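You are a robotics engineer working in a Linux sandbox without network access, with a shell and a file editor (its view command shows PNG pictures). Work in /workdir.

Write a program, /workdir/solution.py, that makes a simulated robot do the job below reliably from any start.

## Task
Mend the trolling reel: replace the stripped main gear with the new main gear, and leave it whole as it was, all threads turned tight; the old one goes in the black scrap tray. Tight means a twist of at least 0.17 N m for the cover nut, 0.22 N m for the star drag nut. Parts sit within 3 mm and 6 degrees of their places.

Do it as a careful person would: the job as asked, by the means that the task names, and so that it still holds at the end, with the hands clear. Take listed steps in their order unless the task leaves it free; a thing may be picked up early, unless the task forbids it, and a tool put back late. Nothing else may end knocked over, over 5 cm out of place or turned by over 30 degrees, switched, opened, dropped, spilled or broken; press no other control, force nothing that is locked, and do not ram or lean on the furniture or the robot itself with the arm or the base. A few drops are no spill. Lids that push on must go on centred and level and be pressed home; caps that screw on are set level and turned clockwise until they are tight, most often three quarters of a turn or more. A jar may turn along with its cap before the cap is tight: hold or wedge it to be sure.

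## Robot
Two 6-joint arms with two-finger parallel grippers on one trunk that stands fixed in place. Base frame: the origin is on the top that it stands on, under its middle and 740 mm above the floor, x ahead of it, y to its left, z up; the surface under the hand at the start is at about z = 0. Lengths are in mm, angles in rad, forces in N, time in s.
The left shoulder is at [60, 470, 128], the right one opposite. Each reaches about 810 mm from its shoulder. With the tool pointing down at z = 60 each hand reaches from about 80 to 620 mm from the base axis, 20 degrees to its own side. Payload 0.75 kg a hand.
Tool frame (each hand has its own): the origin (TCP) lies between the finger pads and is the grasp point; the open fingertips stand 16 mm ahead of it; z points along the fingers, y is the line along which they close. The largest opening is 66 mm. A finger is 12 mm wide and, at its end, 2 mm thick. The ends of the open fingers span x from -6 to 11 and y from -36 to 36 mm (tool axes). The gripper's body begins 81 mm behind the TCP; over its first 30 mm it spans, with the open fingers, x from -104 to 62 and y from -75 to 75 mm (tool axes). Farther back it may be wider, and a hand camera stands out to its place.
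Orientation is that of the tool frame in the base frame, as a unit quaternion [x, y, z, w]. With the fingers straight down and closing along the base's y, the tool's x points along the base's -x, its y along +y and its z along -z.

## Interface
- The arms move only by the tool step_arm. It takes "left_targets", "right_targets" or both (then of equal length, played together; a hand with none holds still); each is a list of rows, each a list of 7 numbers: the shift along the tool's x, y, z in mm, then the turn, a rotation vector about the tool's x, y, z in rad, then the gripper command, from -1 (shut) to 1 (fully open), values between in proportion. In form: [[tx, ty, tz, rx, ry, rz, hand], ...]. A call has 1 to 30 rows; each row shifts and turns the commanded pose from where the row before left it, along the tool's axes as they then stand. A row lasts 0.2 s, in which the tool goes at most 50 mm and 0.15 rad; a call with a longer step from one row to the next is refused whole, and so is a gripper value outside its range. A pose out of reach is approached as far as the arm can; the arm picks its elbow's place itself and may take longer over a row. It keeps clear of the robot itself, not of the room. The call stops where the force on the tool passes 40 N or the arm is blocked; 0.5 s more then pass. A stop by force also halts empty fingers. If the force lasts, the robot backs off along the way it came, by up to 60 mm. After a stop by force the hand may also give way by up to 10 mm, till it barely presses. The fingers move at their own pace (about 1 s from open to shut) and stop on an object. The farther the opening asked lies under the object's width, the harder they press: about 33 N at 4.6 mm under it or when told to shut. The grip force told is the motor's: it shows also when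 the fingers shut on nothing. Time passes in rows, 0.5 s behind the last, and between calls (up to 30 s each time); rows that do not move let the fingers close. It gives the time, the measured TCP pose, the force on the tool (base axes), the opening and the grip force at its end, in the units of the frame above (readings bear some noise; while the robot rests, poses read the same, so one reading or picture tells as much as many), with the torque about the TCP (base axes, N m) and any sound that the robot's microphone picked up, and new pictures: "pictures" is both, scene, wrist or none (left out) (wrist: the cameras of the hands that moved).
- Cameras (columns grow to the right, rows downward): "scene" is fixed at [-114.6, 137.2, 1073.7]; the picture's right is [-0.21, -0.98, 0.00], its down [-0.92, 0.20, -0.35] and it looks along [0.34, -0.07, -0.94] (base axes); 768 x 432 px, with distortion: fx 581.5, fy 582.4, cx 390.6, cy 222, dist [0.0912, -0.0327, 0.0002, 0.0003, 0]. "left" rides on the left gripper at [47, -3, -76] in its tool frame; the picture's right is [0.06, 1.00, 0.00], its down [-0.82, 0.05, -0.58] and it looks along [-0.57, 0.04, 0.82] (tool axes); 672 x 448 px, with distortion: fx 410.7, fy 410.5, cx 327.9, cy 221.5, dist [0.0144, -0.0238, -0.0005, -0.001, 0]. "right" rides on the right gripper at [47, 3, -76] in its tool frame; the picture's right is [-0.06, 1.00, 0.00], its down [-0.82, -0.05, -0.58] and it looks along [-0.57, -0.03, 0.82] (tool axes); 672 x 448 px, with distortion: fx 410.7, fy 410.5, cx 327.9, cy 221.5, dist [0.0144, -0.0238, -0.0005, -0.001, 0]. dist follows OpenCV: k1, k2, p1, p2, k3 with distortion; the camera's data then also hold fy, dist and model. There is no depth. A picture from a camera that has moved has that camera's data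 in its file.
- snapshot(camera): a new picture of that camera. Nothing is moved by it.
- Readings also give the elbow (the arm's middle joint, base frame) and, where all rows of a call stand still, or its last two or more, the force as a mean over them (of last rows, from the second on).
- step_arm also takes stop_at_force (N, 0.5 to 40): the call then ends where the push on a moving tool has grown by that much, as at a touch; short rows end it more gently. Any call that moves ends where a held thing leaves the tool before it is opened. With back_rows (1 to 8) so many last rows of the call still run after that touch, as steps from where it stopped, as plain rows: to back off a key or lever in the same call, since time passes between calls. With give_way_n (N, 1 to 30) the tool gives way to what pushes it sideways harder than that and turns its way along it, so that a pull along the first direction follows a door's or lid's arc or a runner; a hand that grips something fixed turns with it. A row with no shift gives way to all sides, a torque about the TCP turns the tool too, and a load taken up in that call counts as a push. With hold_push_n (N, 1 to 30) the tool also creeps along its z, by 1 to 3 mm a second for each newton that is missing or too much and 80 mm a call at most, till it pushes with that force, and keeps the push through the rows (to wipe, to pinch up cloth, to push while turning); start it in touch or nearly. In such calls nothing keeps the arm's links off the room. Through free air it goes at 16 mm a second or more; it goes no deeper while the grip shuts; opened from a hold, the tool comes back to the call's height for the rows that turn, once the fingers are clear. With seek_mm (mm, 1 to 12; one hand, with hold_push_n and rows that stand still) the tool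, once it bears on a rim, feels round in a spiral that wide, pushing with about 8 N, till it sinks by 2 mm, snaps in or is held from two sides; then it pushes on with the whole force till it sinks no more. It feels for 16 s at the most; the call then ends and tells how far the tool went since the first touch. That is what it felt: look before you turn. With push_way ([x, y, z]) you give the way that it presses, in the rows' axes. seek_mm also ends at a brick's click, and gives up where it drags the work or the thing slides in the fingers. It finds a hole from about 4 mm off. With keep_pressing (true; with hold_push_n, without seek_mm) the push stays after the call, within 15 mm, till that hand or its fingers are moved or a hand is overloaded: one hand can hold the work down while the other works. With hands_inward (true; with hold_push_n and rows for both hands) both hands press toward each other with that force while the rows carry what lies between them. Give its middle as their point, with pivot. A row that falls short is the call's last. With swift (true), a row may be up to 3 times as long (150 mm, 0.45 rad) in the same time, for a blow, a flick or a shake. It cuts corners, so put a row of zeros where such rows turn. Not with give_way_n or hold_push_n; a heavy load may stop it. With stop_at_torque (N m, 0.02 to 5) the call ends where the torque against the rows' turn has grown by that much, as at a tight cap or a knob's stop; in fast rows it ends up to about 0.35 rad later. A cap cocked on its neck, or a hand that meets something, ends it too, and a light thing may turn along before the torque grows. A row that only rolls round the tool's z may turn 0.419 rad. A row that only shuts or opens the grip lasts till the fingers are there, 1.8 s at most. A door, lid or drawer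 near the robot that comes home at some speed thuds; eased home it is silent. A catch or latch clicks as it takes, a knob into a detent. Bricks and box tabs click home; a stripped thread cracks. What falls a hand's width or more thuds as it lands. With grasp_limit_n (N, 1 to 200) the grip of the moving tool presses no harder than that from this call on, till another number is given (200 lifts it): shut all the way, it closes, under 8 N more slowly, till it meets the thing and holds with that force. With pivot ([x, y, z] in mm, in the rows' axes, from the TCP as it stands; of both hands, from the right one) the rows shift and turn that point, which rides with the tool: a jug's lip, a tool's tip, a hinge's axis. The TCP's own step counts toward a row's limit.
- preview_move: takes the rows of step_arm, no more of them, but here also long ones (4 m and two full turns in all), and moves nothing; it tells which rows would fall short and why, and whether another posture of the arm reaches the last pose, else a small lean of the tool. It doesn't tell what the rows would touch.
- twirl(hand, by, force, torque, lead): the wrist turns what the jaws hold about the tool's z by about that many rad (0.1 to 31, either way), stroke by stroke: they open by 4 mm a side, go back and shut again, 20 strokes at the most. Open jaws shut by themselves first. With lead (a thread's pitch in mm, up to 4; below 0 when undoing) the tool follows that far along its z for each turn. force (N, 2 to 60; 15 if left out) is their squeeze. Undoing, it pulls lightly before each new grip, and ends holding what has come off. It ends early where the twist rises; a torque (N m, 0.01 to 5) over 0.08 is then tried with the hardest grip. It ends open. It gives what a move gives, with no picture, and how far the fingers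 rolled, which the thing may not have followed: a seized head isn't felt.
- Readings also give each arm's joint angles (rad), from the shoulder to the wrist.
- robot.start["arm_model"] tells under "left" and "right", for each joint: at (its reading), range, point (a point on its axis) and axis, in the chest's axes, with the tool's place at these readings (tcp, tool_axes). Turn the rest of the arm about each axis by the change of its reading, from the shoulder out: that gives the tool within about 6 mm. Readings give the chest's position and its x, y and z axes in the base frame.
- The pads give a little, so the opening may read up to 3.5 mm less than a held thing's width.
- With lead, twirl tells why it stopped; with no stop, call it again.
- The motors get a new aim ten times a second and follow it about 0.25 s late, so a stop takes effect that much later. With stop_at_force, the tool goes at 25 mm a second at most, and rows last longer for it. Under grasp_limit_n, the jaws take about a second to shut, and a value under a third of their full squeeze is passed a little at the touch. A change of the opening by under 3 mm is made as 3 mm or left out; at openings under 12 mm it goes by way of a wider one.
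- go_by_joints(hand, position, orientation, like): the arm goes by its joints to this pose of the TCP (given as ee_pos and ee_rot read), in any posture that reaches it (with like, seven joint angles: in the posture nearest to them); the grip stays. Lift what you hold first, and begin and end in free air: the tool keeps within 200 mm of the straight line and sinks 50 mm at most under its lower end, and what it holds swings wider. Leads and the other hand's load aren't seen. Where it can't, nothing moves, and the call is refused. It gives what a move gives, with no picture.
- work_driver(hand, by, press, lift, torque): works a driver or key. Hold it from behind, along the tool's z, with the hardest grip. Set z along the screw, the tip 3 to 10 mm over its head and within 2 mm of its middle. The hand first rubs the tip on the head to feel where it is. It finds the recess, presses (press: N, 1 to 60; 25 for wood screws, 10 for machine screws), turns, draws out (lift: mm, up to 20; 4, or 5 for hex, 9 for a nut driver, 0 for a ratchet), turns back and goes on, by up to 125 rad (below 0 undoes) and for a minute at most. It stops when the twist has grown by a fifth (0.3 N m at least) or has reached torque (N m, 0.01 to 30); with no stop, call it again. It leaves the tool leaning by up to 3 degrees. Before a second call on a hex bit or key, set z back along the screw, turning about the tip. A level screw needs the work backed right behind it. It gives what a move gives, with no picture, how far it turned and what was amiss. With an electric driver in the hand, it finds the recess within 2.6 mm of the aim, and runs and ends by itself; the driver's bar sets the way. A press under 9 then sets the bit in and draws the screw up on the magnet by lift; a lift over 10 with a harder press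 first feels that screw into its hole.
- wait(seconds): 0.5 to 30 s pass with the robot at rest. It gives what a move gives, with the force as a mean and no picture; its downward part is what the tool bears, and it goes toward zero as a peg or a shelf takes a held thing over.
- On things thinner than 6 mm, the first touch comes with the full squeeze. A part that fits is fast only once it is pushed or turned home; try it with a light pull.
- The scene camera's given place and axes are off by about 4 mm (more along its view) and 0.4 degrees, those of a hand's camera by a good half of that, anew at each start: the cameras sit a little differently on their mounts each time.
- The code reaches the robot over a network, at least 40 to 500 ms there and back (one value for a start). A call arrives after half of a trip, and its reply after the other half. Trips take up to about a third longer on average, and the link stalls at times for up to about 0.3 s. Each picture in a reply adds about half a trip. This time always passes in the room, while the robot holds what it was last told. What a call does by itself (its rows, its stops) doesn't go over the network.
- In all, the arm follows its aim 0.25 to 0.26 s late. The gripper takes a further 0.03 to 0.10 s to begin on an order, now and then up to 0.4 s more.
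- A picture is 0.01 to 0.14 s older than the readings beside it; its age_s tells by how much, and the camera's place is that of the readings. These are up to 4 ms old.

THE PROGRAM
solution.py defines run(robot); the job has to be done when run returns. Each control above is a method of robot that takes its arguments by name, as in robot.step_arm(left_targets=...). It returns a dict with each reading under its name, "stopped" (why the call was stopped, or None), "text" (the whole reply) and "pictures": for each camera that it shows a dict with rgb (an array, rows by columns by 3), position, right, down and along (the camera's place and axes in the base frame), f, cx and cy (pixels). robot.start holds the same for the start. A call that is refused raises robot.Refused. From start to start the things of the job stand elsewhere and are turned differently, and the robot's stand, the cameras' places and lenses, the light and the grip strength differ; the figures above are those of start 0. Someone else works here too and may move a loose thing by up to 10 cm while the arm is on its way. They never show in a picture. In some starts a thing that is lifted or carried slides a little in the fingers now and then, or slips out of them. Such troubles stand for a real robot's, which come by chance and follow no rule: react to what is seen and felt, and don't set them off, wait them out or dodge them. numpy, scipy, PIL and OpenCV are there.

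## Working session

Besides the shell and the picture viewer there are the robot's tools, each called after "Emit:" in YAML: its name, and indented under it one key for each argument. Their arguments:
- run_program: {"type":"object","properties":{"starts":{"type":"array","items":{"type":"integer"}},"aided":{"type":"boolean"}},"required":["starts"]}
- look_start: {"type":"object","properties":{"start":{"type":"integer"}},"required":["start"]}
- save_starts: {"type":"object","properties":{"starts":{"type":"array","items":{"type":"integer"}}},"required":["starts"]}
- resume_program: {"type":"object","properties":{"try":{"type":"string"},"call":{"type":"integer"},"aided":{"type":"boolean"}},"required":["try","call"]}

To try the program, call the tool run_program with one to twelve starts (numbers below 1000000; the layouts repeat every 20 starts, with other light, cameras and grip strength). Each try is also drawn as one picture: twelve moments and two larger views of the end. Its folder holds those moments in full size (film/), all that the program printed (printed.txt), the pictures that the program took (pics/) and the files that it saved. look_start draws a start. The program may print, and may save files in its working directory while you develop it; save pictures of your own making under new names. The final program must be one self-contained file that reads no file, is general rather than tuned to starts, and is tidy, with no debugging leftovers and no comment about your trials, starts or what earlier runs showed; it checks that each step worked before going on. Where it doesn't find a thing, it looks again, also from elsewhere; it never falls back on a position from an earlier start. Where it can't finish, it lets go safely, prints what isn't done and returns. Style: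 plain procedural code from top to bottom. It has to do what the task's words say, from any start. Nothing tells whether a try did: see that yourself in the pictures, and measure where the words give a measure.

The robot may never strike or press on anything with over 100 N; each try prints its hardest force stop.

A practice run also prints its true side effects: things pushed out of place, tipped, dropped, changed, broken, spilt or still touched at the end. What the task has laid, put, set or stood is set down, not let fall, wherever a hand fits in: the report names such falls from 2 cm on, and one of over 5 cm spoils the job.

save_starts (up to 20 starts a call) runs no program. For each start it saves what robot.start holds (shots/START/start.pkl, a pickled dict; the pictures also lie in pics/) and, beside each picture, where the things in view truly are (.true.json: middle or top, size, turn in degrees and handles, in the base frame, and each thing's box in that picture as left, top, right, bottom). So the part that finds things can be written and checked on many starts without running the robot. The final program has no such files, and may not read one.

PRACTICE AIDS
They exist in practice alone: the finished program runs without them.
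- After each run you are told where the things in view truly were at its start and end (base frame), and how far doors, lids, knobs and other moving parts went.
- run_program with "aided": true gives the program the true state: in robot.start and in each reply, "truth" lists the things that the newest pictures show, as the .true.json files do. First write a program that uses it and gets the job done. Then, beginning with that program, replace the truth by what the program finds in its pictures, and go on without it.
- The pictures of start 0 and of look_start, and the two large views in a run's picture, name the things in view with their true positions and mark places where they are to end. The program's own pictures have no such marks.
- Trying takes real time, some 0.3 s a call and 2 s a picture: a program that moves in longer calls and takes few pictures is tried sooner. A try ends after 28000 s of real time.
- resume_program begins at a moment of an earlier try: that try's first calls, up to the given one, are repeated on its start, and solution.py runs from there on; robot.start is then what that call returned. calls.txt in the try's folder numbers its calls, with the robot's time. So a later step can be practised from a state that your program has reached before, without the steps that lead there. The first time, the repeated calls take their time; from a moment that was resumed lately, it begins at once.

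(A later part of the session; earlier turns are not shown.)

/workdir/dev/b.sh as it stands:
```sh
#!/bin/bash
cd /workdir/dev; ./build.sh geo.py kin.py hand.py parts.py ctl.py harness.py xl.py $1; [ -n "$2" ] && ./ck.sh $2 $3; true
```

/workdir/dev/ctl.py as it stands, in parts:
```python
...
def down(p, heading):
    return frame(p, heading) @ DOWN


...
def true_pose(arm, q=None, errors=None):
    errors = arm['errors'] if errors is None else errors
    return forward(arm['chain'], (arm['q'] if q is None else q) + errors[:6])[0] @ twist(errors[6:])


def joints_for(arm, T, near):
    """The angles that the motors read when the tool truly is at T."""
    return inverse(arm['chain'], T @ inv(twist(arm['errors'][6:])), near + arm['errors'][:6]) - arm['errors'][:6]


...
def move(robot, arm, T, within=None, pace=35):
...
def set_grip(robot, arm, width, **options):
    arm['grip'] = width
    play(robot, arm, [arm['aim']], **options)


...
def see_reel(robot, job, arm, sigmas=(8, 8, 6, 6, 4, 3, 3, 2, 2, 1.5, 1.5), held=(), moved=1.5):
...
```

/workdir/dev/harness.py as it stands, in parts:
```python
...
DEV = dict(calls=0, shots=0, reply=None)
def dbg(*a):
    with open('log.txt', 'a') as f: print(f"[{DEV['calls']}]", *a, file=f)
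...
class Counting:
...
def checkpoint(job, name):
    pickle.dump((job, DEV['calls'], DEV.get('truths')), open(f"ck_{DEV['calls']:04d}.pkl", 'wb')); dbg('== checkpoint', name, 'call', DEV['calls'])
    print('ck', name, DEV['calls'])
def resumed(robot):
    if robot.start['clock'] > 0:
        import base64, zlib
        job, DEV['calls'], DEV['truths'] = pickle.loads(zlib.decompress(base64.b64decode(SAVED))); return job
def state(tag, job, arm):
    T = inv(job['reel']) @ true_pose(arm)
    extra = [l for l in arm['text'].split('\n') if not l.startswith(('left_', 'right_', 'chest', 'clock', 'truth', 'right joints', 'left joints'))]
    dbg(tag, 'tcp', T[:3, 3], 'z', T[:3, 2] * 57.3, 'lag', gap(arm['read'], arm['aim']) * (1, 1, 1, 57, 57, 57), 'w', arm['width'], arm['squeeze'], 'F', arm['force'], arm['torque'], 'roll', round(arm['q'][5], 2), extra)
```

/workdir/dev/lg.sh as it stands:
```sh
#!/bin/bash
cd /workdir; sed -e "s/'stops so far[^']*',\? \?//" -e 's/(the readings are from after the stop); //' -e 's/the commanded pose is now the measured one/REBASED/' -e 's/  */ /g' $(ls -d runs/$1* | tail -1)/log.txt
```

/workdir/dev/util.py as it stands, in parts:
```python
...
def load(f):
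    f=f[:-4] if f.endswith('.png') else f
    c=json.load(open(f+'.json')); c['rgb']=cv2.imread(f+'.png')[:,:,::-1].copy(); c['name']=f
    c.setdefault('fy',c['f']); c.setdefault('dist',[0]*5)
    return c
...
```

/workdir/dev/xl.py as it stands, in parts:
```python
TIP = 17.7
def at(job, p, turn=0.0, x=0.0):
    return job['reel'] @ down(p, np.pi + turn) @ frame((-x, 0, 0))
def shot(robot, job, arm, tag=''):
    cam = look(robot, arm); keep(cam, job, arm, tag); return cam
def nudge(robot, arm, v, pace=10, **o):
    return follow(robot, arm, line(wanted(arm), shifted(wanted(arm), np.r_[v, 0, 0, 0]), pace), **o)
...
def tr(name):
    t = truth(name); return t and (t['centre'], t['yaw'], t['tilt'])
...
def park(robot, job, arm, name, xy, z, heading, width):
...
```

```bash
cd /workdir/dev && cat util.py mont.py bundle.py ck.sh build.sh x1.py; ls ../runs; ls ../runs/018_start0 | head -50; ./lg.sh 018 | tail -30
```

```text
import json,cv2,numpy as np,glob,pickle
from geo import *
np.set_printoptions(precision=2, suppress=True, linewidth=170)
def load(f):
    f=f[:-4] if f.endswith('.png') else f
    c=json.load(open(f+'.json')); c['rgb']=cv2.imread(f+'.png')[:,:,::-1].copy(); c['name']=f
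    c.setdefault('fy',c['f']); c.setdefault('dist',[0]*5)
    return c
def overlay(cam,items,scale=2,rot=True,others=(),crop=None,gamma=1.0):
    im=cam['rgb'][:,:,::-1]
    if gamma!=1: im=(255*(im/255.)**gamma).astype(np.uint8)
    im=cv2.resize(im,None,fx=scale,fy=scale,interpolation=cv2.INTER_CUBIC)
    cols=[(0,255,255),(255,0,255),(255,255,0),(0,128,255),(0,255,0),(255,255,255)]
    for i,(s,T) in enumerate(items):
        p,_=visible_edges(cam,s,T,list(items[:i])+list(items[i+1:])+list(others))
        for u in project(cam,apply(T,p)):
            x,y=np.round((u+.5)*scale-.5).astype(int)
            if scale>=3: cv2.circle(im,(x,y),1,cols[i%6],-1)
            else: im[y,x]=cols[i%6]
    if crop is not None:
        x0,y0,x1,y1=[int(c*scale) for c in crop]; im=im[max(y0,0):y1,max(x0,0):x1]
    return cv2.rotate(im,cv2.ROTATE_180) if rot else im
def pose(r,h):
    T=np.eye(4); T[:3,:3]=Rot.from_quat(r[h+'_ee_rot']).as_matrix(); T[:3,3]=r[h+'_ee_pos']; return T
def calib_run(d):
    log=pickle.load(open(d+'/log.pkl','rb'))
    files=sorted(f for f in glob.glob(d+'/pics/*.png') if not f.split('/')[-1].startswith('000'))
    skip={1,37,39,41,43,45,47,49,51,53,55,56}
    idx=[i for i in range(1,len(log)) if i not in {1}|set(range(38,56,2))|{56}]
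    assert len(idx)==len(files),(len(idx),len(files))
    out=[]
    for i,f in zip(idx,files):
        c=load(f); c['r']=log[i]; c['side']=log[i]['h']; c['tool']=pose(log[i],c['side']); c['w']=log[i][c['side']+'_grip_width']
        c['q']=np.array(log[i][c['side']+'_joint angles'])[[0,1,3,4,5,6]]
        out.append(c)
    return log,out
import sys,cv2,numpy as np
def mont(files,out,cols=2,rot=False,scale=1.0):
    ims=[]
    for f in files:
        i=cv2.imread(f) if isinstance(f,str) else f
        if rot: i=cv2.rotate(i,cv2.ROTATE_180)
        i=cv2.resize(i,None,fx=scale,fy=scale,interpolation=cv2.INTER_AREA if scale<1 else cv2.INTER_CUBIC)
        if isinstance(f,str): cv2.putText(i,f.split('/')[-1][:-4],(4,14),0,0.5,(0,255,255),1)
        ims.append(i)
    H=max(i.shape[0] for i in ims);W=max(i.shape[1] for i in ims)
    ims=[cv2.copyMakeBorder(i,0,H-i.shape[0],0,W-i.shape[1],0) for i in ims]
    while len(ims)%cols: ims.append(np.zeros_like(ims[0]))
    cv2.imwrite(out,np.vstack([np.hstack(ims[k:k+cols]) for k in range(0,len(ims),cols)]))
if __name__=='__main__':
    import argparse
    p=argparse.ArgumentParser();p.add_argument('files',nargs='+');p.add_argument('-o',default='v/a.png');p.add_argument('-c',type=int,default=2);p.add_argument('-r',action='store_true');p.add_argument('-s',type=float,default=1)
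    a=p.parse_args();mont(a.files,a.o,a.c,a.r,a.s)
from util import *
from scipy.spatial import cKDTree
def bundle(model,P,free,views,poses,spread,sigmas,psd=3.0,verbose=True):
    """model(P)->dict name->solids. views: list of dict(cam, items=[(names,posekey,pre,post)], others=[(solids,T)]); item pose in cam = pre@poses[key]@post"""
    P=dict(P); P0=dict(P); keys=list(poses); prior={k:poses[k].copy() for k in keys}
    nf=len(free); N=nf+6*len(keys); ix={k:nf+6*i for i,k in enumerate(keys)}
    for sigma in sigmas:
        M=model(P); pert=[]
        for f in free:
            Q=dict(P); Q[f]+=0.004; pert.append(model(Q))
        disp={}
        for name in M:
            e=np.vstack([s['edges'] for s in M[name]]); D=np.zeros((len(e),nf,3))
            for j,Mp in enumerate(pert):
                e2=np.vstack([s['edges'] for s in Mp[name]])
                if e2.shape==e.shape and np.allclose(e2,e,atol=1e-9): continue
                d,i=cKDTree(e2[:,:3]).query(e[:,:3]); D[:,j]=np.where((d<0.05)[:,None],(e2[i,:3]-e[:,:3])/0.004,0)
            disp[name]=(cKDTree(e[:,:3]),D) if len(e) else None
        H=np.zeros((N,N)); b=np.zeros(N); scores=[]; sq=[]
        for v in views:
            cam=v['cam']; its=[(n,k,pre@poses[k]@post,post) for names,k,pre,post in v['items'] for n in names]
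            ws=ss=0
            for i,(n,k,T,post) in enumerate(its):
                if disp[n] is None: continue
                oth=[(M[a],Tb) for j,(a,_,Tb,_) in enumerate(its) if j!=i]+list(v.get('others',()))
                own,step=visible_edges(cam,M[n],T,oth)
                if len(own)<2: continue
                p=apply(T,own); uv,normal,miss,w,share=edge_misses(cam,p,step@T[:3,:3].T,sigma)
                g=pixel_jacobian(cam,p,normal)@T[:3,:3]
                Jd=np.einsum('ijk,ik->ij',disp[n][1][disp[n][0].query(own)[1]],g)
                g2=g@post[:3,:3].T; J=np.c_[Jd,g2,np.cross(apply(post,own),g2)]
                cols=np.r_[np.arange(nf),ix[k]+np.arange(6)]; Jw=J.T*(w/max(sigma,1.)**2)
                H[np.ix_(cols,cols)]+=Jw@J; b[cols]+=Jw@miss; ws+=w.sum(); ss+=share.sum(); sq.append(((w*miss**2).sum(),w.sum()))
            v['score']=ws/(ss+1e-9); scores.append(v['score'])
        for j,f in enumerate(free): H[j,j]+=1/psd**2; b[j]-=(P[f]-P0[f])/psd**2
        for k in keys:
            s=1/np.square(spread(k) if callable(spread) else spread); i=ix[k]; H[i:i+6,i:i+6]+=np.diag(s); b[i:i+6]-=s*untwist(inv(prior[k])@poses[k])
        x=np.linalg.solve(H,b)
        for j,f in enumerate(free): P[f]+=x[j]
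        for k in keys: poses[k]=poses[k]@twist(x[ix[k]:ix[k]+6])
        sq=np.sum(sq,0)
        if verbose: print(sigma,'score %.3f min %.2f rms %.2f'%(np.mean(scores),np.min(scores),np.sqrt(sq[0]/sq[1])),flush=True)
    sd=np.sqrt(np.diag(np.linalg.inv(H)))
    if verbose: print(', '.join(f'{f}={P[f]:.2f}({sd[j]:.2f})' for j,f in enumerate(free)))
    return P
#!/bin/bash
# ck.sh RUN CALL : appends the saved state to the practice build
python3 - "$@" <<'P'
import sys,glob,base64,zlib
f=glob.glob(f'/workdir/runs/{sys.argv[1]}*/ck_{int(sys.argv[2]):04d}.pkl')[0]
open('/workdir/solution.py','a').write('\nSAVED = %r\n'%base64.b64encode(zlib.compress(open(f,'rb').read())))
P
#!/bin/bash
cd /workdir/dev; cat "$@" | grep -v -E '^from (geo|kin|hand|util|m1|ctl|parts) import' > ../solution.py
def at(job, p, turn=0.0):
    return job['reel'] @ down(p, np.pi + turn)

def run(robot):
    robot = Counting(robot)
    t = truth('trolling reel')
    job = {'reel': frame((*t['centre'][:2], 0), np.radians(t['yaw'])) @ frame((30, 0, 0)), 'on reel': {n: frame(p) for n, p in SEATS.items()}}
    arm = job['right'] = new_arm(robot, 'right'); job['left'] = new_arm(robot, 'left')
    wide = [14,14,12,10,10,8,8,6,6,4,4,3,3,2,2]
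    for p, turn in (((10, -40, 262), -0.9), ((20, 0, 255), 0), ((10, 20, 255), 0.7), ((0, 0, 232), 0)):
        move(robot, arm, at(job, p, turn), within=3)
        see_reel(robot, job, arm, wide)
    dbg(np.degrees(arm['errors'][:6]), arm['errors'][6:9], job['reel'][:2, 3])
    set_grip(robot, arm, 34)
    move(robot, arm, at(job, (0, 0, 220)), within=.7); state('above', job, arm)
    see_reel(robot, job, arm)
    move(robot, arm, at(job, (0, 0, 199)), within=.7, pace=8); state('at', job, arm)
    see_reel(robot, job, arm)
    checkpoint(job, 'at cap')
    set_grip(robot, arm, 0); state('gripped', job, arm)
    keep(look(robot, arm), job, arm)
    for k in range(10):
        play(robot, arm, line(arm['aim'], shifted(arm['aim'], np.r_[0, 0, 4, 0, 0, 0]), 2)); state('pull', job, arm)
    keep(look(robot, arm), job, arm)
    checkpoint(job, 'pulled')
002_start0
003_start0
004_start0
004_start14
004_start5
004_start9
005_start0
005_start7
006_start0
006_start7
007_start0
008_start0
009_start0
010_start0
011_start0
012_start0
013_start0
013_start7
014_start0
015_start0
016_start0
017_start0
018_start0
calls.txt
cam_319.pkl
cam_327.pkl
cam_345.pkl
cam_364.pkl
cam_381.pkl
cam_400.pkl
cam_423.pkl
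cam_434.pkl
cam_437.pkl
cam_448.pkl
cam_450.pkl
cam_453.pkl
cam_455.pkl
cam_457.pkl
ck_0434.pkl
ck_0457.pkl
film
film.png
log.txt
pics
printed.txt
solution.py
[394] roll tcp [-42.03 -0.36 167.87] z [ 0.39 -0.53 -57.3 ] lag [-2.8 4.06 7.12 1.44 -0.38 0.5 ] w 22.6 32.7 F [1.8 4.5 5.2] [ 0.19 -0.12 -0.03] roll -1.81 []
[398] grip tcp [-41.18 1.59 168.75] z [ -0.05 -0.07 -57.3 ] lag [-1.86 6.13 6.26 1.04 -0.4 -0.09] w 22.6 33.1 F [-2.5 -6. 0. ] [ 0.2 -0.06 0. ] roll -0.02 []
[399] roll tcp [-41.7 -0.6 168.85] z [ 0.35 -0.79 -57.29] lag [-3.91 5.14 6.55 1.5 -0.6 0.37] w 22.6 32.9 F [ 1.4 4.4 -1.4] [ 0.11 0.06 -0.06] roll -1.81 []
[400] 16 ([212.0, -8.0, 147.0], -115.0, 0) ([217.0, -16.0, 96.0], -54.0, 0)
[401] anchored tcp [-41.75 -0.68 168.85] z [ 0.35 -0.79 -57.29] lag [-0.04 -0.39 9.31 1.08 -0.37 -0. ] w 22.6 32.7 F [0.8 1.6 0.2] [ 0.19 -0.14 -0.02] roll -1.81 []
[405] grip tcp [-41.46 1.91 165.46] z [ 0.06 -0.07 -57.3 ] lag [ 0.55 0.71 11.18 1.48 -0.62 -0.03] w 22.6 33.1 F [1.1 3.9 0.7] [-0.09 -0.05 -0.07] roll -0.03 []
[406] roll tcp [-42.31 -1.26 165.49] z [ 0.58 -0.67 -57.29] lag [-0.48 -0. 11.54 1.98 -0.67 0.62] w 22.6 33.1 F [ 3.8 11.2 -3.2] [-0.06 0.06 -0.02] roll -1.82 []
[407] anchored tcp [-42.37 -1.34 165.49] z [ 0.58 -0.67 -57.29] lag [-0.01 -0.33 9.31 1.08 -0.37 0. ] w 22.6 32.9 F [0.6 0.8 0.2] [ 0.1 -0.05 -0.03] roll -1.81 []
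[411] grip tcp [-40.71 0.9 167.48] z [ 0.3 -0.3 -57.3] lag [ 0.65 1.99 12.6 1.9 -0.4 -0.03] w 22.6 33.0 F [-0.8 -4.6 0.4] [-0.03 -0.05 -0.04] roll -0.03 []
[412] roll tcp [-41.36 -0.48 168.06] z [ 0.45 -0.87 -57.29] lag [-1.97 0.38 12.36 2.07 -0.63 0.39] w 22.6 32.9 F [ -1.1 -2. -12.3] [ 0.4 -0.13 -0.05] roll -1.82 []
[413] anchored tcp [-41.36 -0.48 168.06] z [ 0.45 -0.87 -57.29] lag [-0.13 -0.38 9.31 1.08 -0.37 0. ] w 22.6 32.9 F [2.3 8.3 5.5] [-0.27 0.02 -0.02] roll -1.82 []
[416] grip tcp [-40.59 0.69 170.35] z [ 0.31 -0.64 -57.3 ] lag [ 2.62 1.4 6.95 1.12 -0.43 -0.33] w 22.6 32.5 F [-3.1 -6.8 0.5] [ 0.18 -0.12 0.03] roll -0.03 []
[417] roll tcp [-41.51 -0.85 170.68] z [ 0.8 -1.14 -57.28] lag [ 0.28 -0.29 7.07 1.54 -0.4 0.33] w 22.6 33.2 F [-1.1 -0.1 -3.6] [ 0.22 -0.18 -0.07] roll -1.81 []
[418] anchored tcp [-41.51 -0.85 170.68] z [ 0.8 -1.14 -57.28] lag [-0.15 -0.43 9.31 1.08 -0.37 0. ] w 22.6 33.0 F [-1. -1.5 -0.9] [ 0.22 -0.09 0.02] roll -1.81 []
[421] grip tcp [-41.21 1.37 172.77] z [ 0.53 -0.86 -57.29] lag [ 2.02 0.33 7.12 0.98 -0.46 -0.26] w 22.6 32.9 F [-2.5 -7.7 0.1] [ 0.14 -0.11 0. ] roll -0.02 []
[422] roll tcp [-41.92 -1.41 172.99] z [ 1.09 -1.5 -57.27] lag [ 0.57 -0.44 7.36 1.53 -0.51 0.33] w 22.6 33.5 F [2.7 6.1 1.6] [-0.13 0.05 -0.06] roll -1.81 []
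[423] 20 ([211.0, -9.0, 148.0], -64.0, 0) ([217.0, -17.0, 96.0], -54.0, 0)
[424] anchored tcp [-41.92 -1.41 172.99] z [ 1.09 -1.5 -57.27] lag [-0.16 -0.48 9.3 1.08 -0.37 0. ] w 22.6 33.0 F [2.1 1.1 0. ] [ 0.08 -0.06 0. ] roll -1.81 []
[430] grip tcp [-41.35 1.71 170.45] z [ -0.05 0.04 -57.3 ] lag [ 0.41 1.27 10.02 1.34 -0.3 0.15] w 22.6 33.1 F [-0.7 -2.6 0. ] [-0.03 -0.04 0. ] roll -0.03 []
[431] roll tcp [-42.11 -2.75 177.15] z [ 0.47 -1.03 -57.29] lag [ 0.39 1.34 3.69 2.08 -0.71 0.1 ] w 22.6 33.5 F [-1.1 -2.2 -3.5] [ 0.19 -0.12 -0.04] roll -1.83 []
[432] anchored tcp [-42.09 -2.89 177.15] z [ 0.47 -1.03 -57.29] lag [-0.09 -0.45 9.28 1.08 -0.37 -0. ] w 22.6 33.4 F [-0.4 -0.4 -0.2] [ 0.13 -0.11 0. ] roll -1.83 []
[433] up tcp [-40.96 -3.82 229.54] z [ 0.65 -1.52 -57.28] lag [-0. 0.9 7.53 1.02 -0.51 0.16] w 22.6 33.0 F [ -3.7 -10.2 -4.9] [ 0.16 -0.12 0. ] roll -1.82 []
[434] 21 ([210.0, -11.0, 207.0], 39.0, 1) ([217.0, -17.0, 96.0], -54.0, 0)
[434] == checkpoint nut up call 434
[443] touch 4 tcp [ -81.07 -190.18 34.65] z [ -0.27 0.23 -57.3 ] lag [ 0.37 1.66 -0.67 0.34 0. 0.07] w 22.6 33.0 F [0.1 0.4 9.5] [-0.22 -0.25 0.04] roll 0.48 []
[445] open tcp [ -80.39 -190.06 34.58] z [ -0.11 0.39 -57.3 ] lag [-0.37 1.51 2.43 0.17 0.18 -0.07] w 35.5 0.0 F [-0.4 1.8 -0.3] [ 0.13 0.11 -0.02] roll 0.48 []
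[453] see 0.78 [ 0.73 -1.05 0.28 -0.03 -0.02 0.15] [ 0.03 -0.04 0.05 -0.02 -0.01 -0. ]
[455] see 0.84 [-0.14 -0.19 -0.21 -0.04 0.03 -0.37] [ 0. 0. -0.04 -0.04 0.02 -0.03]
[457] see 0.83 [ 0.51 -0.66 -1.01 0.35 0.59 0.14] [ 0.06 -0.04 -0.38 0.18 0.43 0.03]
[457] == checkpoint nut parked call 457
```

View /workdir/start0/pics/000_scene.png

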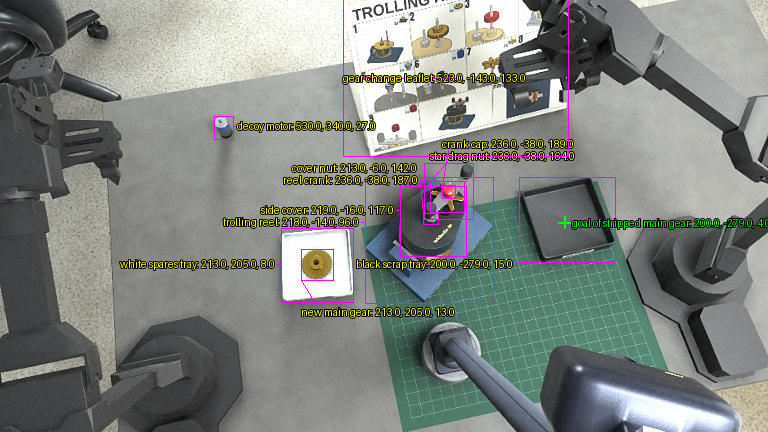

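```bash
cd /workdir/dev && python3 vw.py 018:453 018:455 018:457 018:450 -c 2 -s 1 -o; cat > x11.py <<'E'
def run(robot):
    robot = Counting(robot); job = resumed(robot); arm = job['right']
    dbg(tr('side cover'), tr('trolling reel'), [ (t['name'], t.get('size')) for t in DEV['truths'].values()])
    set_grip(robot, arm, 66)
    turn = np.pi / 2
    for turn in (np.pi / 2, -np.pi / 2):
        q = joints_for(arm, at(job, (0, 0, 200), turn), arm['q']); dbg(turn, q)
        if abs(q[5]) < 1.7: break
    move(robot, arm, at(job, (0, 0, 200), turn, 3)); see_reel(robot, job, arm)
    move(robot, arm, at(job, (0, 0, 131.5 + TIP), turn, 3), within=1.0, pace=12); state('at', job, arm)
    see_reel(robot, job, arm)
    set_grip(robot, arm, 0); state('grip', job, arm); shot(robot, job, arm, 'grip')
    checkpoint(job, 'cover gripped')
    for k in range(10):
        nudge(robot, arm, (0, 0, 4 if k < 5 else 12), 3); state('pull', job, arm)
        if k % 3 == 0: shot(robot, job, arm); dbg(tr('side cover'), tr('trolling reel'))
    robot.snapshot(camera='scene')
    dbg([ (t['name'], t['centre'], t.get('size'), t['yaw'], t['tilt']) for t in DEV['truths'].values()])
    checkpoint(job, 'cover up')
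E
./b.sh x11.py 018 457
```

```text
(no output)
```

View /workdir/v/a.png

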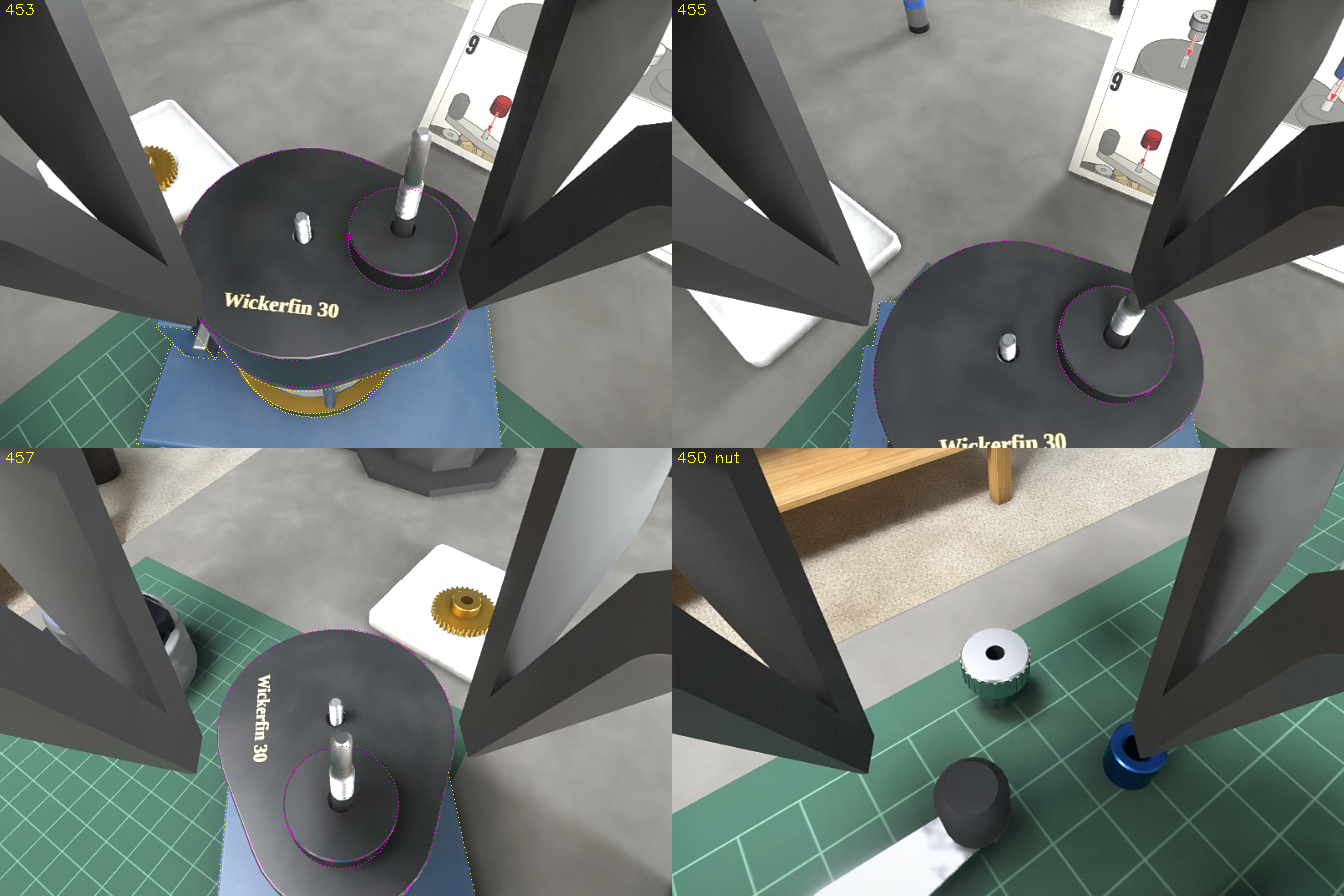

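Emit:
resume_program:
  try: "018_start0"
  call: 457
  aided: true

```text
start 0: the program ran to its end; ended at 721 s after 30 calls; force stops 0; side effects: troll cover is still touched; picture: runs/019_start0/film.png
truly, at the start (base frame, mm): trolling reel middle [218.0, -14.0, 96.0], turned -55.0 degrees; new main gear middle [213.0, 205.0, 13.0], turned -97.0 degrees; side cover middle [219.0, -16.0, 117.0], turned -55.0 degrees; reel crank middle [236.0, -38.0, 187.0], turned -55.0 degrees; cover nut middle [213.0, -6.0, 142.0], turned -55.0 degrees; star drag nut middle [236.0, -38.0, 164.0], turned -55.0 degrees; crank cap middle [236.0, -38.0, 189.0], turned -55.0 degrees; black scrap tray top [200.0, -279.0, 4.0], turned -89.0 degrees; gear change leaflet middle [523.0, -143.0, 133.0], turned -87.0 degrees; black scrap tray middle [200.0, -279.0, 15.0], turned -89.0 degrees; decoy motor middle [530.0, 340.0, 27.0], turned 102.0 degrees; white spares tray middle [213.0, 205.0, 8.0], turned -97.0 degrees
truly, at the end (base frame, mm): trolling reel middle [217.0, -17.0, 96.0], turned -54.0 degrees; new main gear middle [213.0, 205.0, 13.0], turned -97.0 degrees; side cover middle [211.0, -15.0, 189.0], turned -53.0 degrees; spacer sleeve middle [-35.0, -172.0, 8.0], turned -89.0 degrees; reel crank middle [-46.0, -272.0, 18.0], turned -88.0 degrees; star drag nut middle [62.0, -259.0, 6.0], turned -152.0 degrees; crank cap middle [18.0, -188.0, 9.0], turned -99.0 degrees; black scrap tray top [200.0, -279.0, 4.0], turned -89.0 degrees; white spares tray middle [213.0, 205.0, 8.0], turned -97.0 degrees; black scrap tray middle [200.0, -279.0, 15.0], turned -89.0 degrees; gear change leaflet middle [523.0, -143.0, 133.0], turned -87.0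 degrees; decoy motor middle [530.0, 340.0, 27.0], turned 102.0 degrees
ck cover gripped 472
ck cover up 487
```

```bash
cd /workdir/dev; ./lg.sh; python3 vw.py -c 3 -s 0.7
```

```text
[457] ([218.0, -19.0, 117.0], -54.0, 0) ([217.0, -17.0, 96.0], -54.0, 0) [('trolling reel', [200.0, 150.0, 191.0]), ('new main gear', [56.0, 56.0, 18.0]), ('side cover', [128.0, 104.0, 50.0]), ('reel crank', [112.0, 22.0, 35.0]), ('cover nut', [24.0, 24.0, 25.0]), ('star drag nut', [56.0, 49.0, 12.0]), ('crank cap', [19.0, 19.0, 18.0]), ('gear change leaflet', [420.0, 193.0, 265.0]), ('black scrap tray', [140.0, 140.0, 30.0]), ('decoy motor', [26.0, 26.0, 54.0]), ('white spares tray', [130.0, 130.0, 16.0]), ('spacer sleeve', [18.0, 18.0, 16.0])]
[458] 1.5707963267948966 [ 1.16 0.34 1.2 0.05 1.58 -2.57]
[458] -1.5707963267948966 [1.17 0.35 1.19 0.04 1.6 0.57]
[460] see 0.8 [-1.01 0.8 0.12 -0.12 0.05 0.31] [-0.03 0.04 0.03 -0.1 0.04 0.01]
[469] at tcp [ 1.68 3.83 149.31] z [ 0. -0.09 -57.3 ] lag [-8.69 7.51 -1.37 0.79 0.01 -0.59] w 64.7 0.0 F [ 1.4 -5.8 13.7] [0.09 0.29 0.33] roll 0.56 []
[470] see 0.75 [-0.43 -0.4 -0.01 0.83 -0.08 0.14] [-0.02 -0.09 -0.07 0.71 -0.07 0.3 ]
[471] grip tcp [ 0.58 4.48 148.79] z [ 0.12 0.27 -57.3 ] lag [-8.09 6.11 -0.87 0.69 0.42 0.71] w 41.0 32.8 F [-0.1 -4.5 9.5] [-0.64 -0.11 0.04] roll 0.59 []
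[472] == checkpoint cover gripped call 472
[473] pull tcp [ 0.34 4.65 148.78] z [ 0.01 0.31 -57.3 ] lag [-8.1 5.82 3.13 0.59 0.39 1. ] w 41.0 33.0 F [-1.3 -7.3 2.1] [ 0.03 -0.37 0. ] roll 0.59 []
[474] ([218.0, -18.0, 117.0], -55.0, 0) ([217.0, -17.0, 96.0], -54.0, 0)
[475] pull tcp [ 0.01 4.16 151.45] z [ 0.02 -0.05 -57.3 ] lag [-7.73 5.31 12.83 1.74 -0.3 0.92] w 41.0 33.0 F [-0.1 -5. -3.8] [ 0.1 -0.18 0. ] roll 0.59 []
[476] pull tcp [ 0.12 3.98 154.77] z [ 0.13 -0.08 -57.3 ] lag [-7.67 5.45 13.53 1.85 -0.26 0.96] w 41.0 33.1 F [ 0. -5.5 -5.2] [ 0.16 -0.18 0. ] roll 0.59 []
[477] pull tcp [ -0.12 4.15 155.27] z [ 0.13 -0.08 -57.3 ] lag [-7.71 5.1 17.03 1.85 -0.26 1. ] w 41.0 33.1 F [ 2.9 -1.7 -5.6] [ 0.24 -0.11 0. ] roll 0.59 []
[478] ([217.0, -18.0, 123.0], -54.0, 0) ([217.0, -17.0, 96.0], -54.0, 0)
[479] pull tcp [ 0.06 4.4 159.57] z [ 0.2 -0.23 -57.3 ] lag [-8.04 5.04 16.73 2. -0.33 1.03] w 41.0 32.8 F [ 2.3 0.6 -4.4] [ 0.2 -0.09 -0.02] roll 0.59 []
[480] pull tcp [ -0.03 4.27 171.88] z [ 0.28 -0.37 -57.3 ] lag [-7.94 4.86 16.43 2.14 -0.4 1. ] w 41.0 33.3 F [ 0.8 -1.1 -4.7] [ 0.19 -0.19 -0.04] roll 0.59 []
[481] pull tcp [ -0.75 4.66 183.17] z [ 0.21 -0.22 -57.3 ] lag [-7.93 3.88 17.13 2. -0.32 1.01] w 41.0 32.7 F [ 1.5 -1.2 -5.3] [ 0.22 -0.11 -0.03] roll 0.59 []
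[482] ([217.0, -18.0, 152.0], -54.0, 0) ([217.0, -17.0, 96.0], -54.0, 0)
[483] pull tcp [ -1.03 4.13 196.59] z [ 0.32 -0.26 -57.3 ] lag [-7.4 3.79 15.73 2.1 -0.29 0.77] w 41.0 32.7 F [ 1.2 -3.5 -4.8] [ 0.17 -0.11 -0.02] roll 0.59 []
[484] pull tcp [ -1.47 4.91 208.36] z [ 0.1 -0.19 -57.3 ] lag [-7.23 4.32 7.54 0.94 0.04 0.78] w 41.0 32.7 F [-1.8 -9.3 -5.7] [ 0.12 -0.22 -0.02] roll 0.59 []
[485] pull tcp [ -6.32 2.34 220.43] z [ 0.01 -0.4 -57.3 ] lag [-2.28 1.91 7.43 0.99 -0.18 0.18] w 41.0 32.5 F [-2.5 -8. -5.1] [ 0.16 -0.14 -0.01] roll 0.59 []
[486] ([211.0, -15.0, 189.0], -53.0, 1) ([217.0, -17.0, 96.0], -54.0, 0)
[487] [('trolling reel', [217.0, -17.0, 96.0], [200.0, 150.0, 191.0], -54.0, 0), ('new main gear', [213.0, 205.0, 13.0], [56.0, 56.0, 18.0], -97.0, 0), ('side cover', [211.0, -15.0, 189.0], [128.0, 104.0, 50.0], -53.0, 1), ('reel crank', [-46.0, -272.0, 18.0], [112.0, 22.0, 35.0], -88.0, 0), ('cover nut', [-87.0, -192.0, 13.0], [24.0, 24.0, 25.0], -47.0, 0), ('star drag nut', [62.0, -259.0, 6.0], [56.0, 49.0, 12.0], -152.0, 0), ('crank cap', [18.0, -188.0, 9.0], [19.0, 19.0, 18.0], -99.0, 0), ('gear change leaflet', [523.0, -143.0, 133.0], [420.0, 193.0, 265.0], -87.0, 0), ('black scrap tray', [200.0, -279.0, 15.0], [140.0, 140.0, 30.0], -89.0, 0), ('decoy motor', [530.0, 340.0, 27.0], [26.0, 26.0, 54.0], 102.0, 0), ('white spares tray', [213.0, 205.0, 8.0], [130.0, 130.0, 16.0], -97.0, 0), ('spacer sleeve', [-35.0, -172.0, 8.0], [18.0, 18.0, 16.0], -89.0, 0)]
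[487] == checkpoint cover up call 487
```

View /workdir/v/a.png

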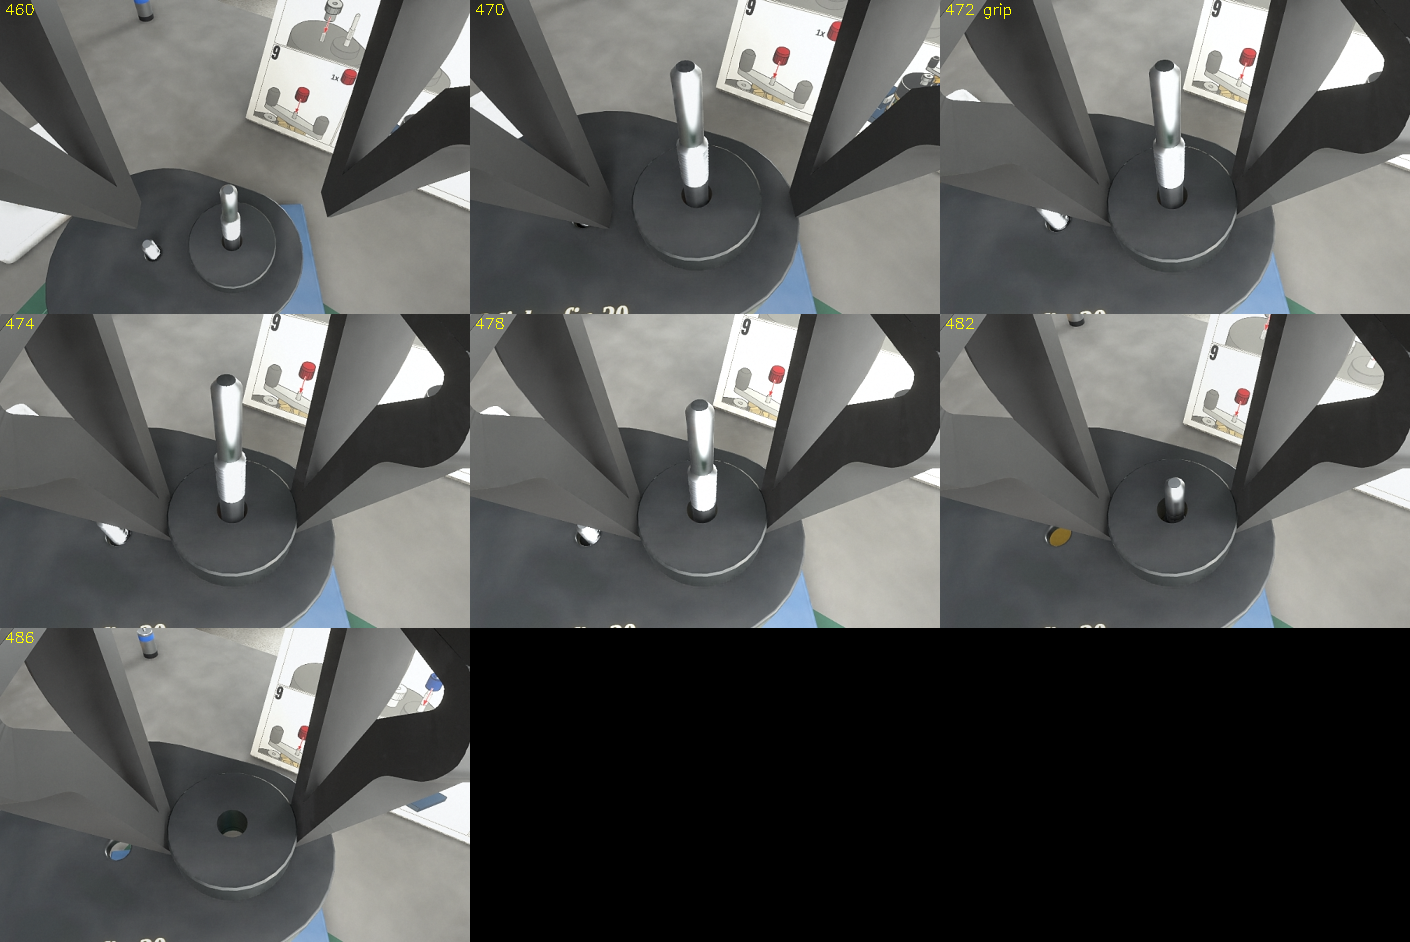

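```bash
cd /workdir/dev && cat > x12.py <<'E'
def run(robot):
    robot = Counting(robot); job = resumed(robot); arm = job['right']
    nudge(robot, arm, (0, 0, 45), 8); state('up', job, arm); shot(robot, job, arm); dbg(tr('side cover'))
    job['on reel'].pop('cover')
    h = np.arctan2(-true_pose(arm)[1, 0], -true_pose(arm)[0, 0]); dbg(h)
    move(robot, arm, down((230, -250, 265), h - 0.3))
    park(robot, job, arm, 'cover', (330, -480), 39.5 + TIP, h - 1, 56)
    set_grip(robot, arm, 66)
    for p, turn in (((-20, -55, 215), -1.4), ((-20, -30, 185), -np.pi / 2), ((25, 0, 215), 0), ((15, 20, 215), 0.8), ((10, 0, 175), 0)):
        if p[2] < 200 and turn == 0: move(robot, arm, at(job, (10, 0, 215), 0))
        move(robot, arm, at(job, p, turn)); see_reel(robot, job, arm)
    robot.snapshot(camera='scene')
    dbg([ (t['name'], t['centre'], t.get('size'), t['yaw'], t['tilt']) for t in DEV['truths'].values()])
    checkpoint(job, 'cover parked')
E
./b.sh x12.py 019 487
python3 - <<'E'
import json,glob,numpy as np
for n in range(20):
    t=json.load(open(glob.glob(f'/workdir/shots/{n}/pics/*scene.true.json')[0]))
    t=t if isinstance(t,list) else t['things']
    d={}
    for x in t:
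        if 'centre' in x: d[x['name']]=x
    r=d['trolling reel']; y=np.radians(r['yaw']); m=np.array(r['centre'][:2])+30*np.array([np.cos(y),np.sin(y)]); p=m-40*np.array([np.cos(y),np.sin(y)])
    print(n,m.round(),r['yaw'],'R',np.hypot(*(m-(60,-470))).round(),'pin R',np.hypot(*(p-(60,-470))).round(),'L',np.hypot(*(m-(60,470))).round(),'gear',d['new main gear']['centre'],np.hypot(*(np.array(d['new main gear']['centre'][:2])-(60,-470))).round(),'tray',d['black scrap tray']['centre'][:2],d['black scrap tray']['yaw'],'leaf',d['gear change leaflet']['centre'][:2],d['gear change leaflet']['yaw'])
E
```

```text
0 [235. -39.] -55.0 R 466.0 pin R 489.0 L 538.0 gear [213.0, 205.0, 13.0] 692.0 tray [200.0, -279.0] -89.0 leaf [523.0, -143.0] -87.0
1 [ 194. -120.] -120.0 R 375.0 pin R 414.0 L 605.0 gear [248.0, 166.0, 13.0] 663.0 tray [221.0, -331.0] -94.0 leaf [556.0, -193.0] -90.0
2 [164. -73.] -95.0 R 411.0 pin R 450.0 L 553.0 gear [213.0, 195.0, 13.0] 682.0 tray [172.0, -273.0] -89.0 leaf [514.0, -99.0] -96.0
3 [162.  11.] -98.0 R 492.0 pin R 532.0 L 470.0 gear [143.0, 267.0, 13.0] 742.0 tray [172.0, -240.0] -96.0 leaf [462.0, -72.0] -95.0
4 [195.  -5.] -94.0 R 484.0 pin R 523.0 L 494.0 gear [186.0, 311.0, 13.0] 791.0 tray [176.0, -176.0] -85.0 leaf [521.0, -45.0] -94.0Traceback (most recent call last):
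  File "<stdin>", line 9, in <module>
KeyError: 'gear change leaflet'
```

Emit:
resume_program:
  try: "019_start0"
  call: 487
  aided: true

```text
start 0: the program ran to its end; ended at 744 s after 36 calls; force stops 4, the hardest at 48 N; side effects: none; picture: runs/020_start0/film.png
truly, at the start (base frame, mm): trolling reel middle [218.0, -14.0, 96.0], turned -55.0 degrees; new main gear middle [213.0, 205.0, 13.0], turned -97.0 degrees; side cover middle [219.0, -16.0, 117.0], turned -55.0 degrees; reel crank middle [236.0, -38.0, 187.0], turned -55.0 degrees; cover nut middle [213.0, -6.0, 142.0], turned -55.0 degrees; star drag nut middle [236.0, -38.0, 164.0], turned -55.0 degrees; crank cap middle [236.0, -38.0, 189.0], turned -55.0 degrees; black scrap tray top [200.0, -279.0, 4.0], turned -89.0 degrees; gear change leaflet middle [523.0, -143.0, 133.0], turned -87.0 degrees; black scrap tray middle [200.0, -279.0, 15.0], turned -89.0 degrees; decoy motor middle [530.0, 340.0, 27.0], turned 102.0 degrees; white spares tray middle [213.0, 205.0, 8.0], turned -97.0 degrees
truly, at the end (base frame, mm): trolling reel middle [225.0, -29.0, 96.0], turned -57.0 degrees; new main gear middle [213.0, 205.0, 13.0], turned -97.0 degrees; side cover middle [227.0, -30.0, 117.0], turned -57.0 degrees; spacer sleeve middle [242.0, -54.0, 150.0], turned -57.0 degrees; reel crank middle [51.0, -262.0, 18.0], turned 103.0 degrees; cover nut middle [220.0, -20.0, 143.0], turned -139.0 degrees; star drag nut middle [242.0, -54.0, 164.0], turned -56.0 degrees; crank cap middle [18.0, -188.0, 9.0], turned -108.0 degrees; black scrap tray top [200.0, -279.0, 4.0], turned -89.0 degrees; black scrap tray middle [200.0, -279.0, 15.0], turned -89.0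 degrees; gear change leaflet middle [523.0, -143.0, 133.0], turned -87.0 degrees; white spares tray middle [213.0, 205.0, 8.0], turned -97.0 degrees; decoy motor middle [530.0, 340.0, 27.0], turned 102.0 degrees
ck cover parked 523
```

```bash
cd /workdir/dev && ./lg.sh; python3 vw.py -c 3 -s 0.8
```

```text
[488] up tcp [ 10.66 4.17 301.16] z [ -0.06 2.15 -57.26] lag [-13.79 14.7 -28.2 -0.51 1.82 3.15] w 0.0 23.8 F [-4.6 -9.8 -6.6] [ 0.18 -0.16 -0.04] roll 0.61 []
[489] ([227.0, -30.0, 117.0], -57.0, 0)
[489] 0.5466772469298452
[502] touch 7 tcp [ 328.1 -495.44 81.58] z [ 2.63 1.28 -57.23] lag [ 2.63 15.21 -29.74 -1.47 2.04 3.17] w 0.0 24.6 F [-0.5 0.3 3.4] [0. 0.21 0.02] roll 0.4 []
[504] open tcp [ 326.7 -495.27 81. ] z [ 2.16 1.28 -57.24] lag [ 4. 15.07 -26.13 -1.45 1.57 3.3 ] w 56.6 0.0 F [1.2 0. 1.2] [0.06 0.21 0.01] roll 0.4 []
[513] see 0.37 [-14.29 1.53 10.4 0.07 -10.82 -2.64] [-14.29 1.53 10.4 0.07 -10.82 -2.64]
[515] see 0.41 [-8.14 3.01 15.17 -5.33 -7.01 -3.59] [-8.14 3.01 15.17 -5.33 -7.01 -3.59]
[517] see 0.44 [19.49 -3.76 23.03 2.58 7.07 -1.93] [19.49 -3.76 23.03 2.58 7.07 -1.93]
[519] see 0.39 [-5.3 0.69 16.29 1.68 -7.41 1.54] [-5.3 0.69 16.29 1.68 -7.41 1.54]
[522] see 0.42 [14.92 1.78 4.28 -0.68 4.89 -4.9 ] [14.92 1.78 4.28 -0.68 4.89 -4.9 ]
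[523] [('trolling reel', [225.0, -29.0, 96.0], [200.0, 150.0, 191.0], -57.0, 0), ('new main gear', [213.0, 205.0, 13.0], [56.0, 56.0, 18.0], -97.0, 0), ('side cover', [227.0, -30.0, 117.0], [128.0, 104.0, 50.0], -57.0, 0), ('reel crank', [51.0, -262.0, 18.0], [112.0, 22.0, 35.0], 103.0, 0), ('cover nut', [220.0, -20.0, 143.0], [24.0, 24.0, 25.0], -139.0, 0), ('star drag nut', [242.0, -54.0, 164.0], [56.0, 49.0, 12.0], -56.0, 0), ('crank cap', [18.0, -188.0, 9.0], [19.0, 19.0, 18.0], -108.0, 0), ('gear change leaflet', [523.0, -143.0, 133.0], [420.0, 193.0, 265.0], -87.0, 0), ('black scrap tray', [200.0, -279.0, 15.0], [140.0, 140.0, 30.0], -89.0, 0), ('decoy motor', [530.0, 340.0, 27.0], [26.0, 26.0, 54.0], 102.0, 0), ('white spares tray', [213.0, 205.0, 8.0], [130.0, 130.0, 16.0], -97.0, 0), ('spacer sleeve', [242.0, -54.0, 150.0], [18.0, 18.0, 16.0], -57.0, 0)]
[523] == checkpoint cover parked call 523
```

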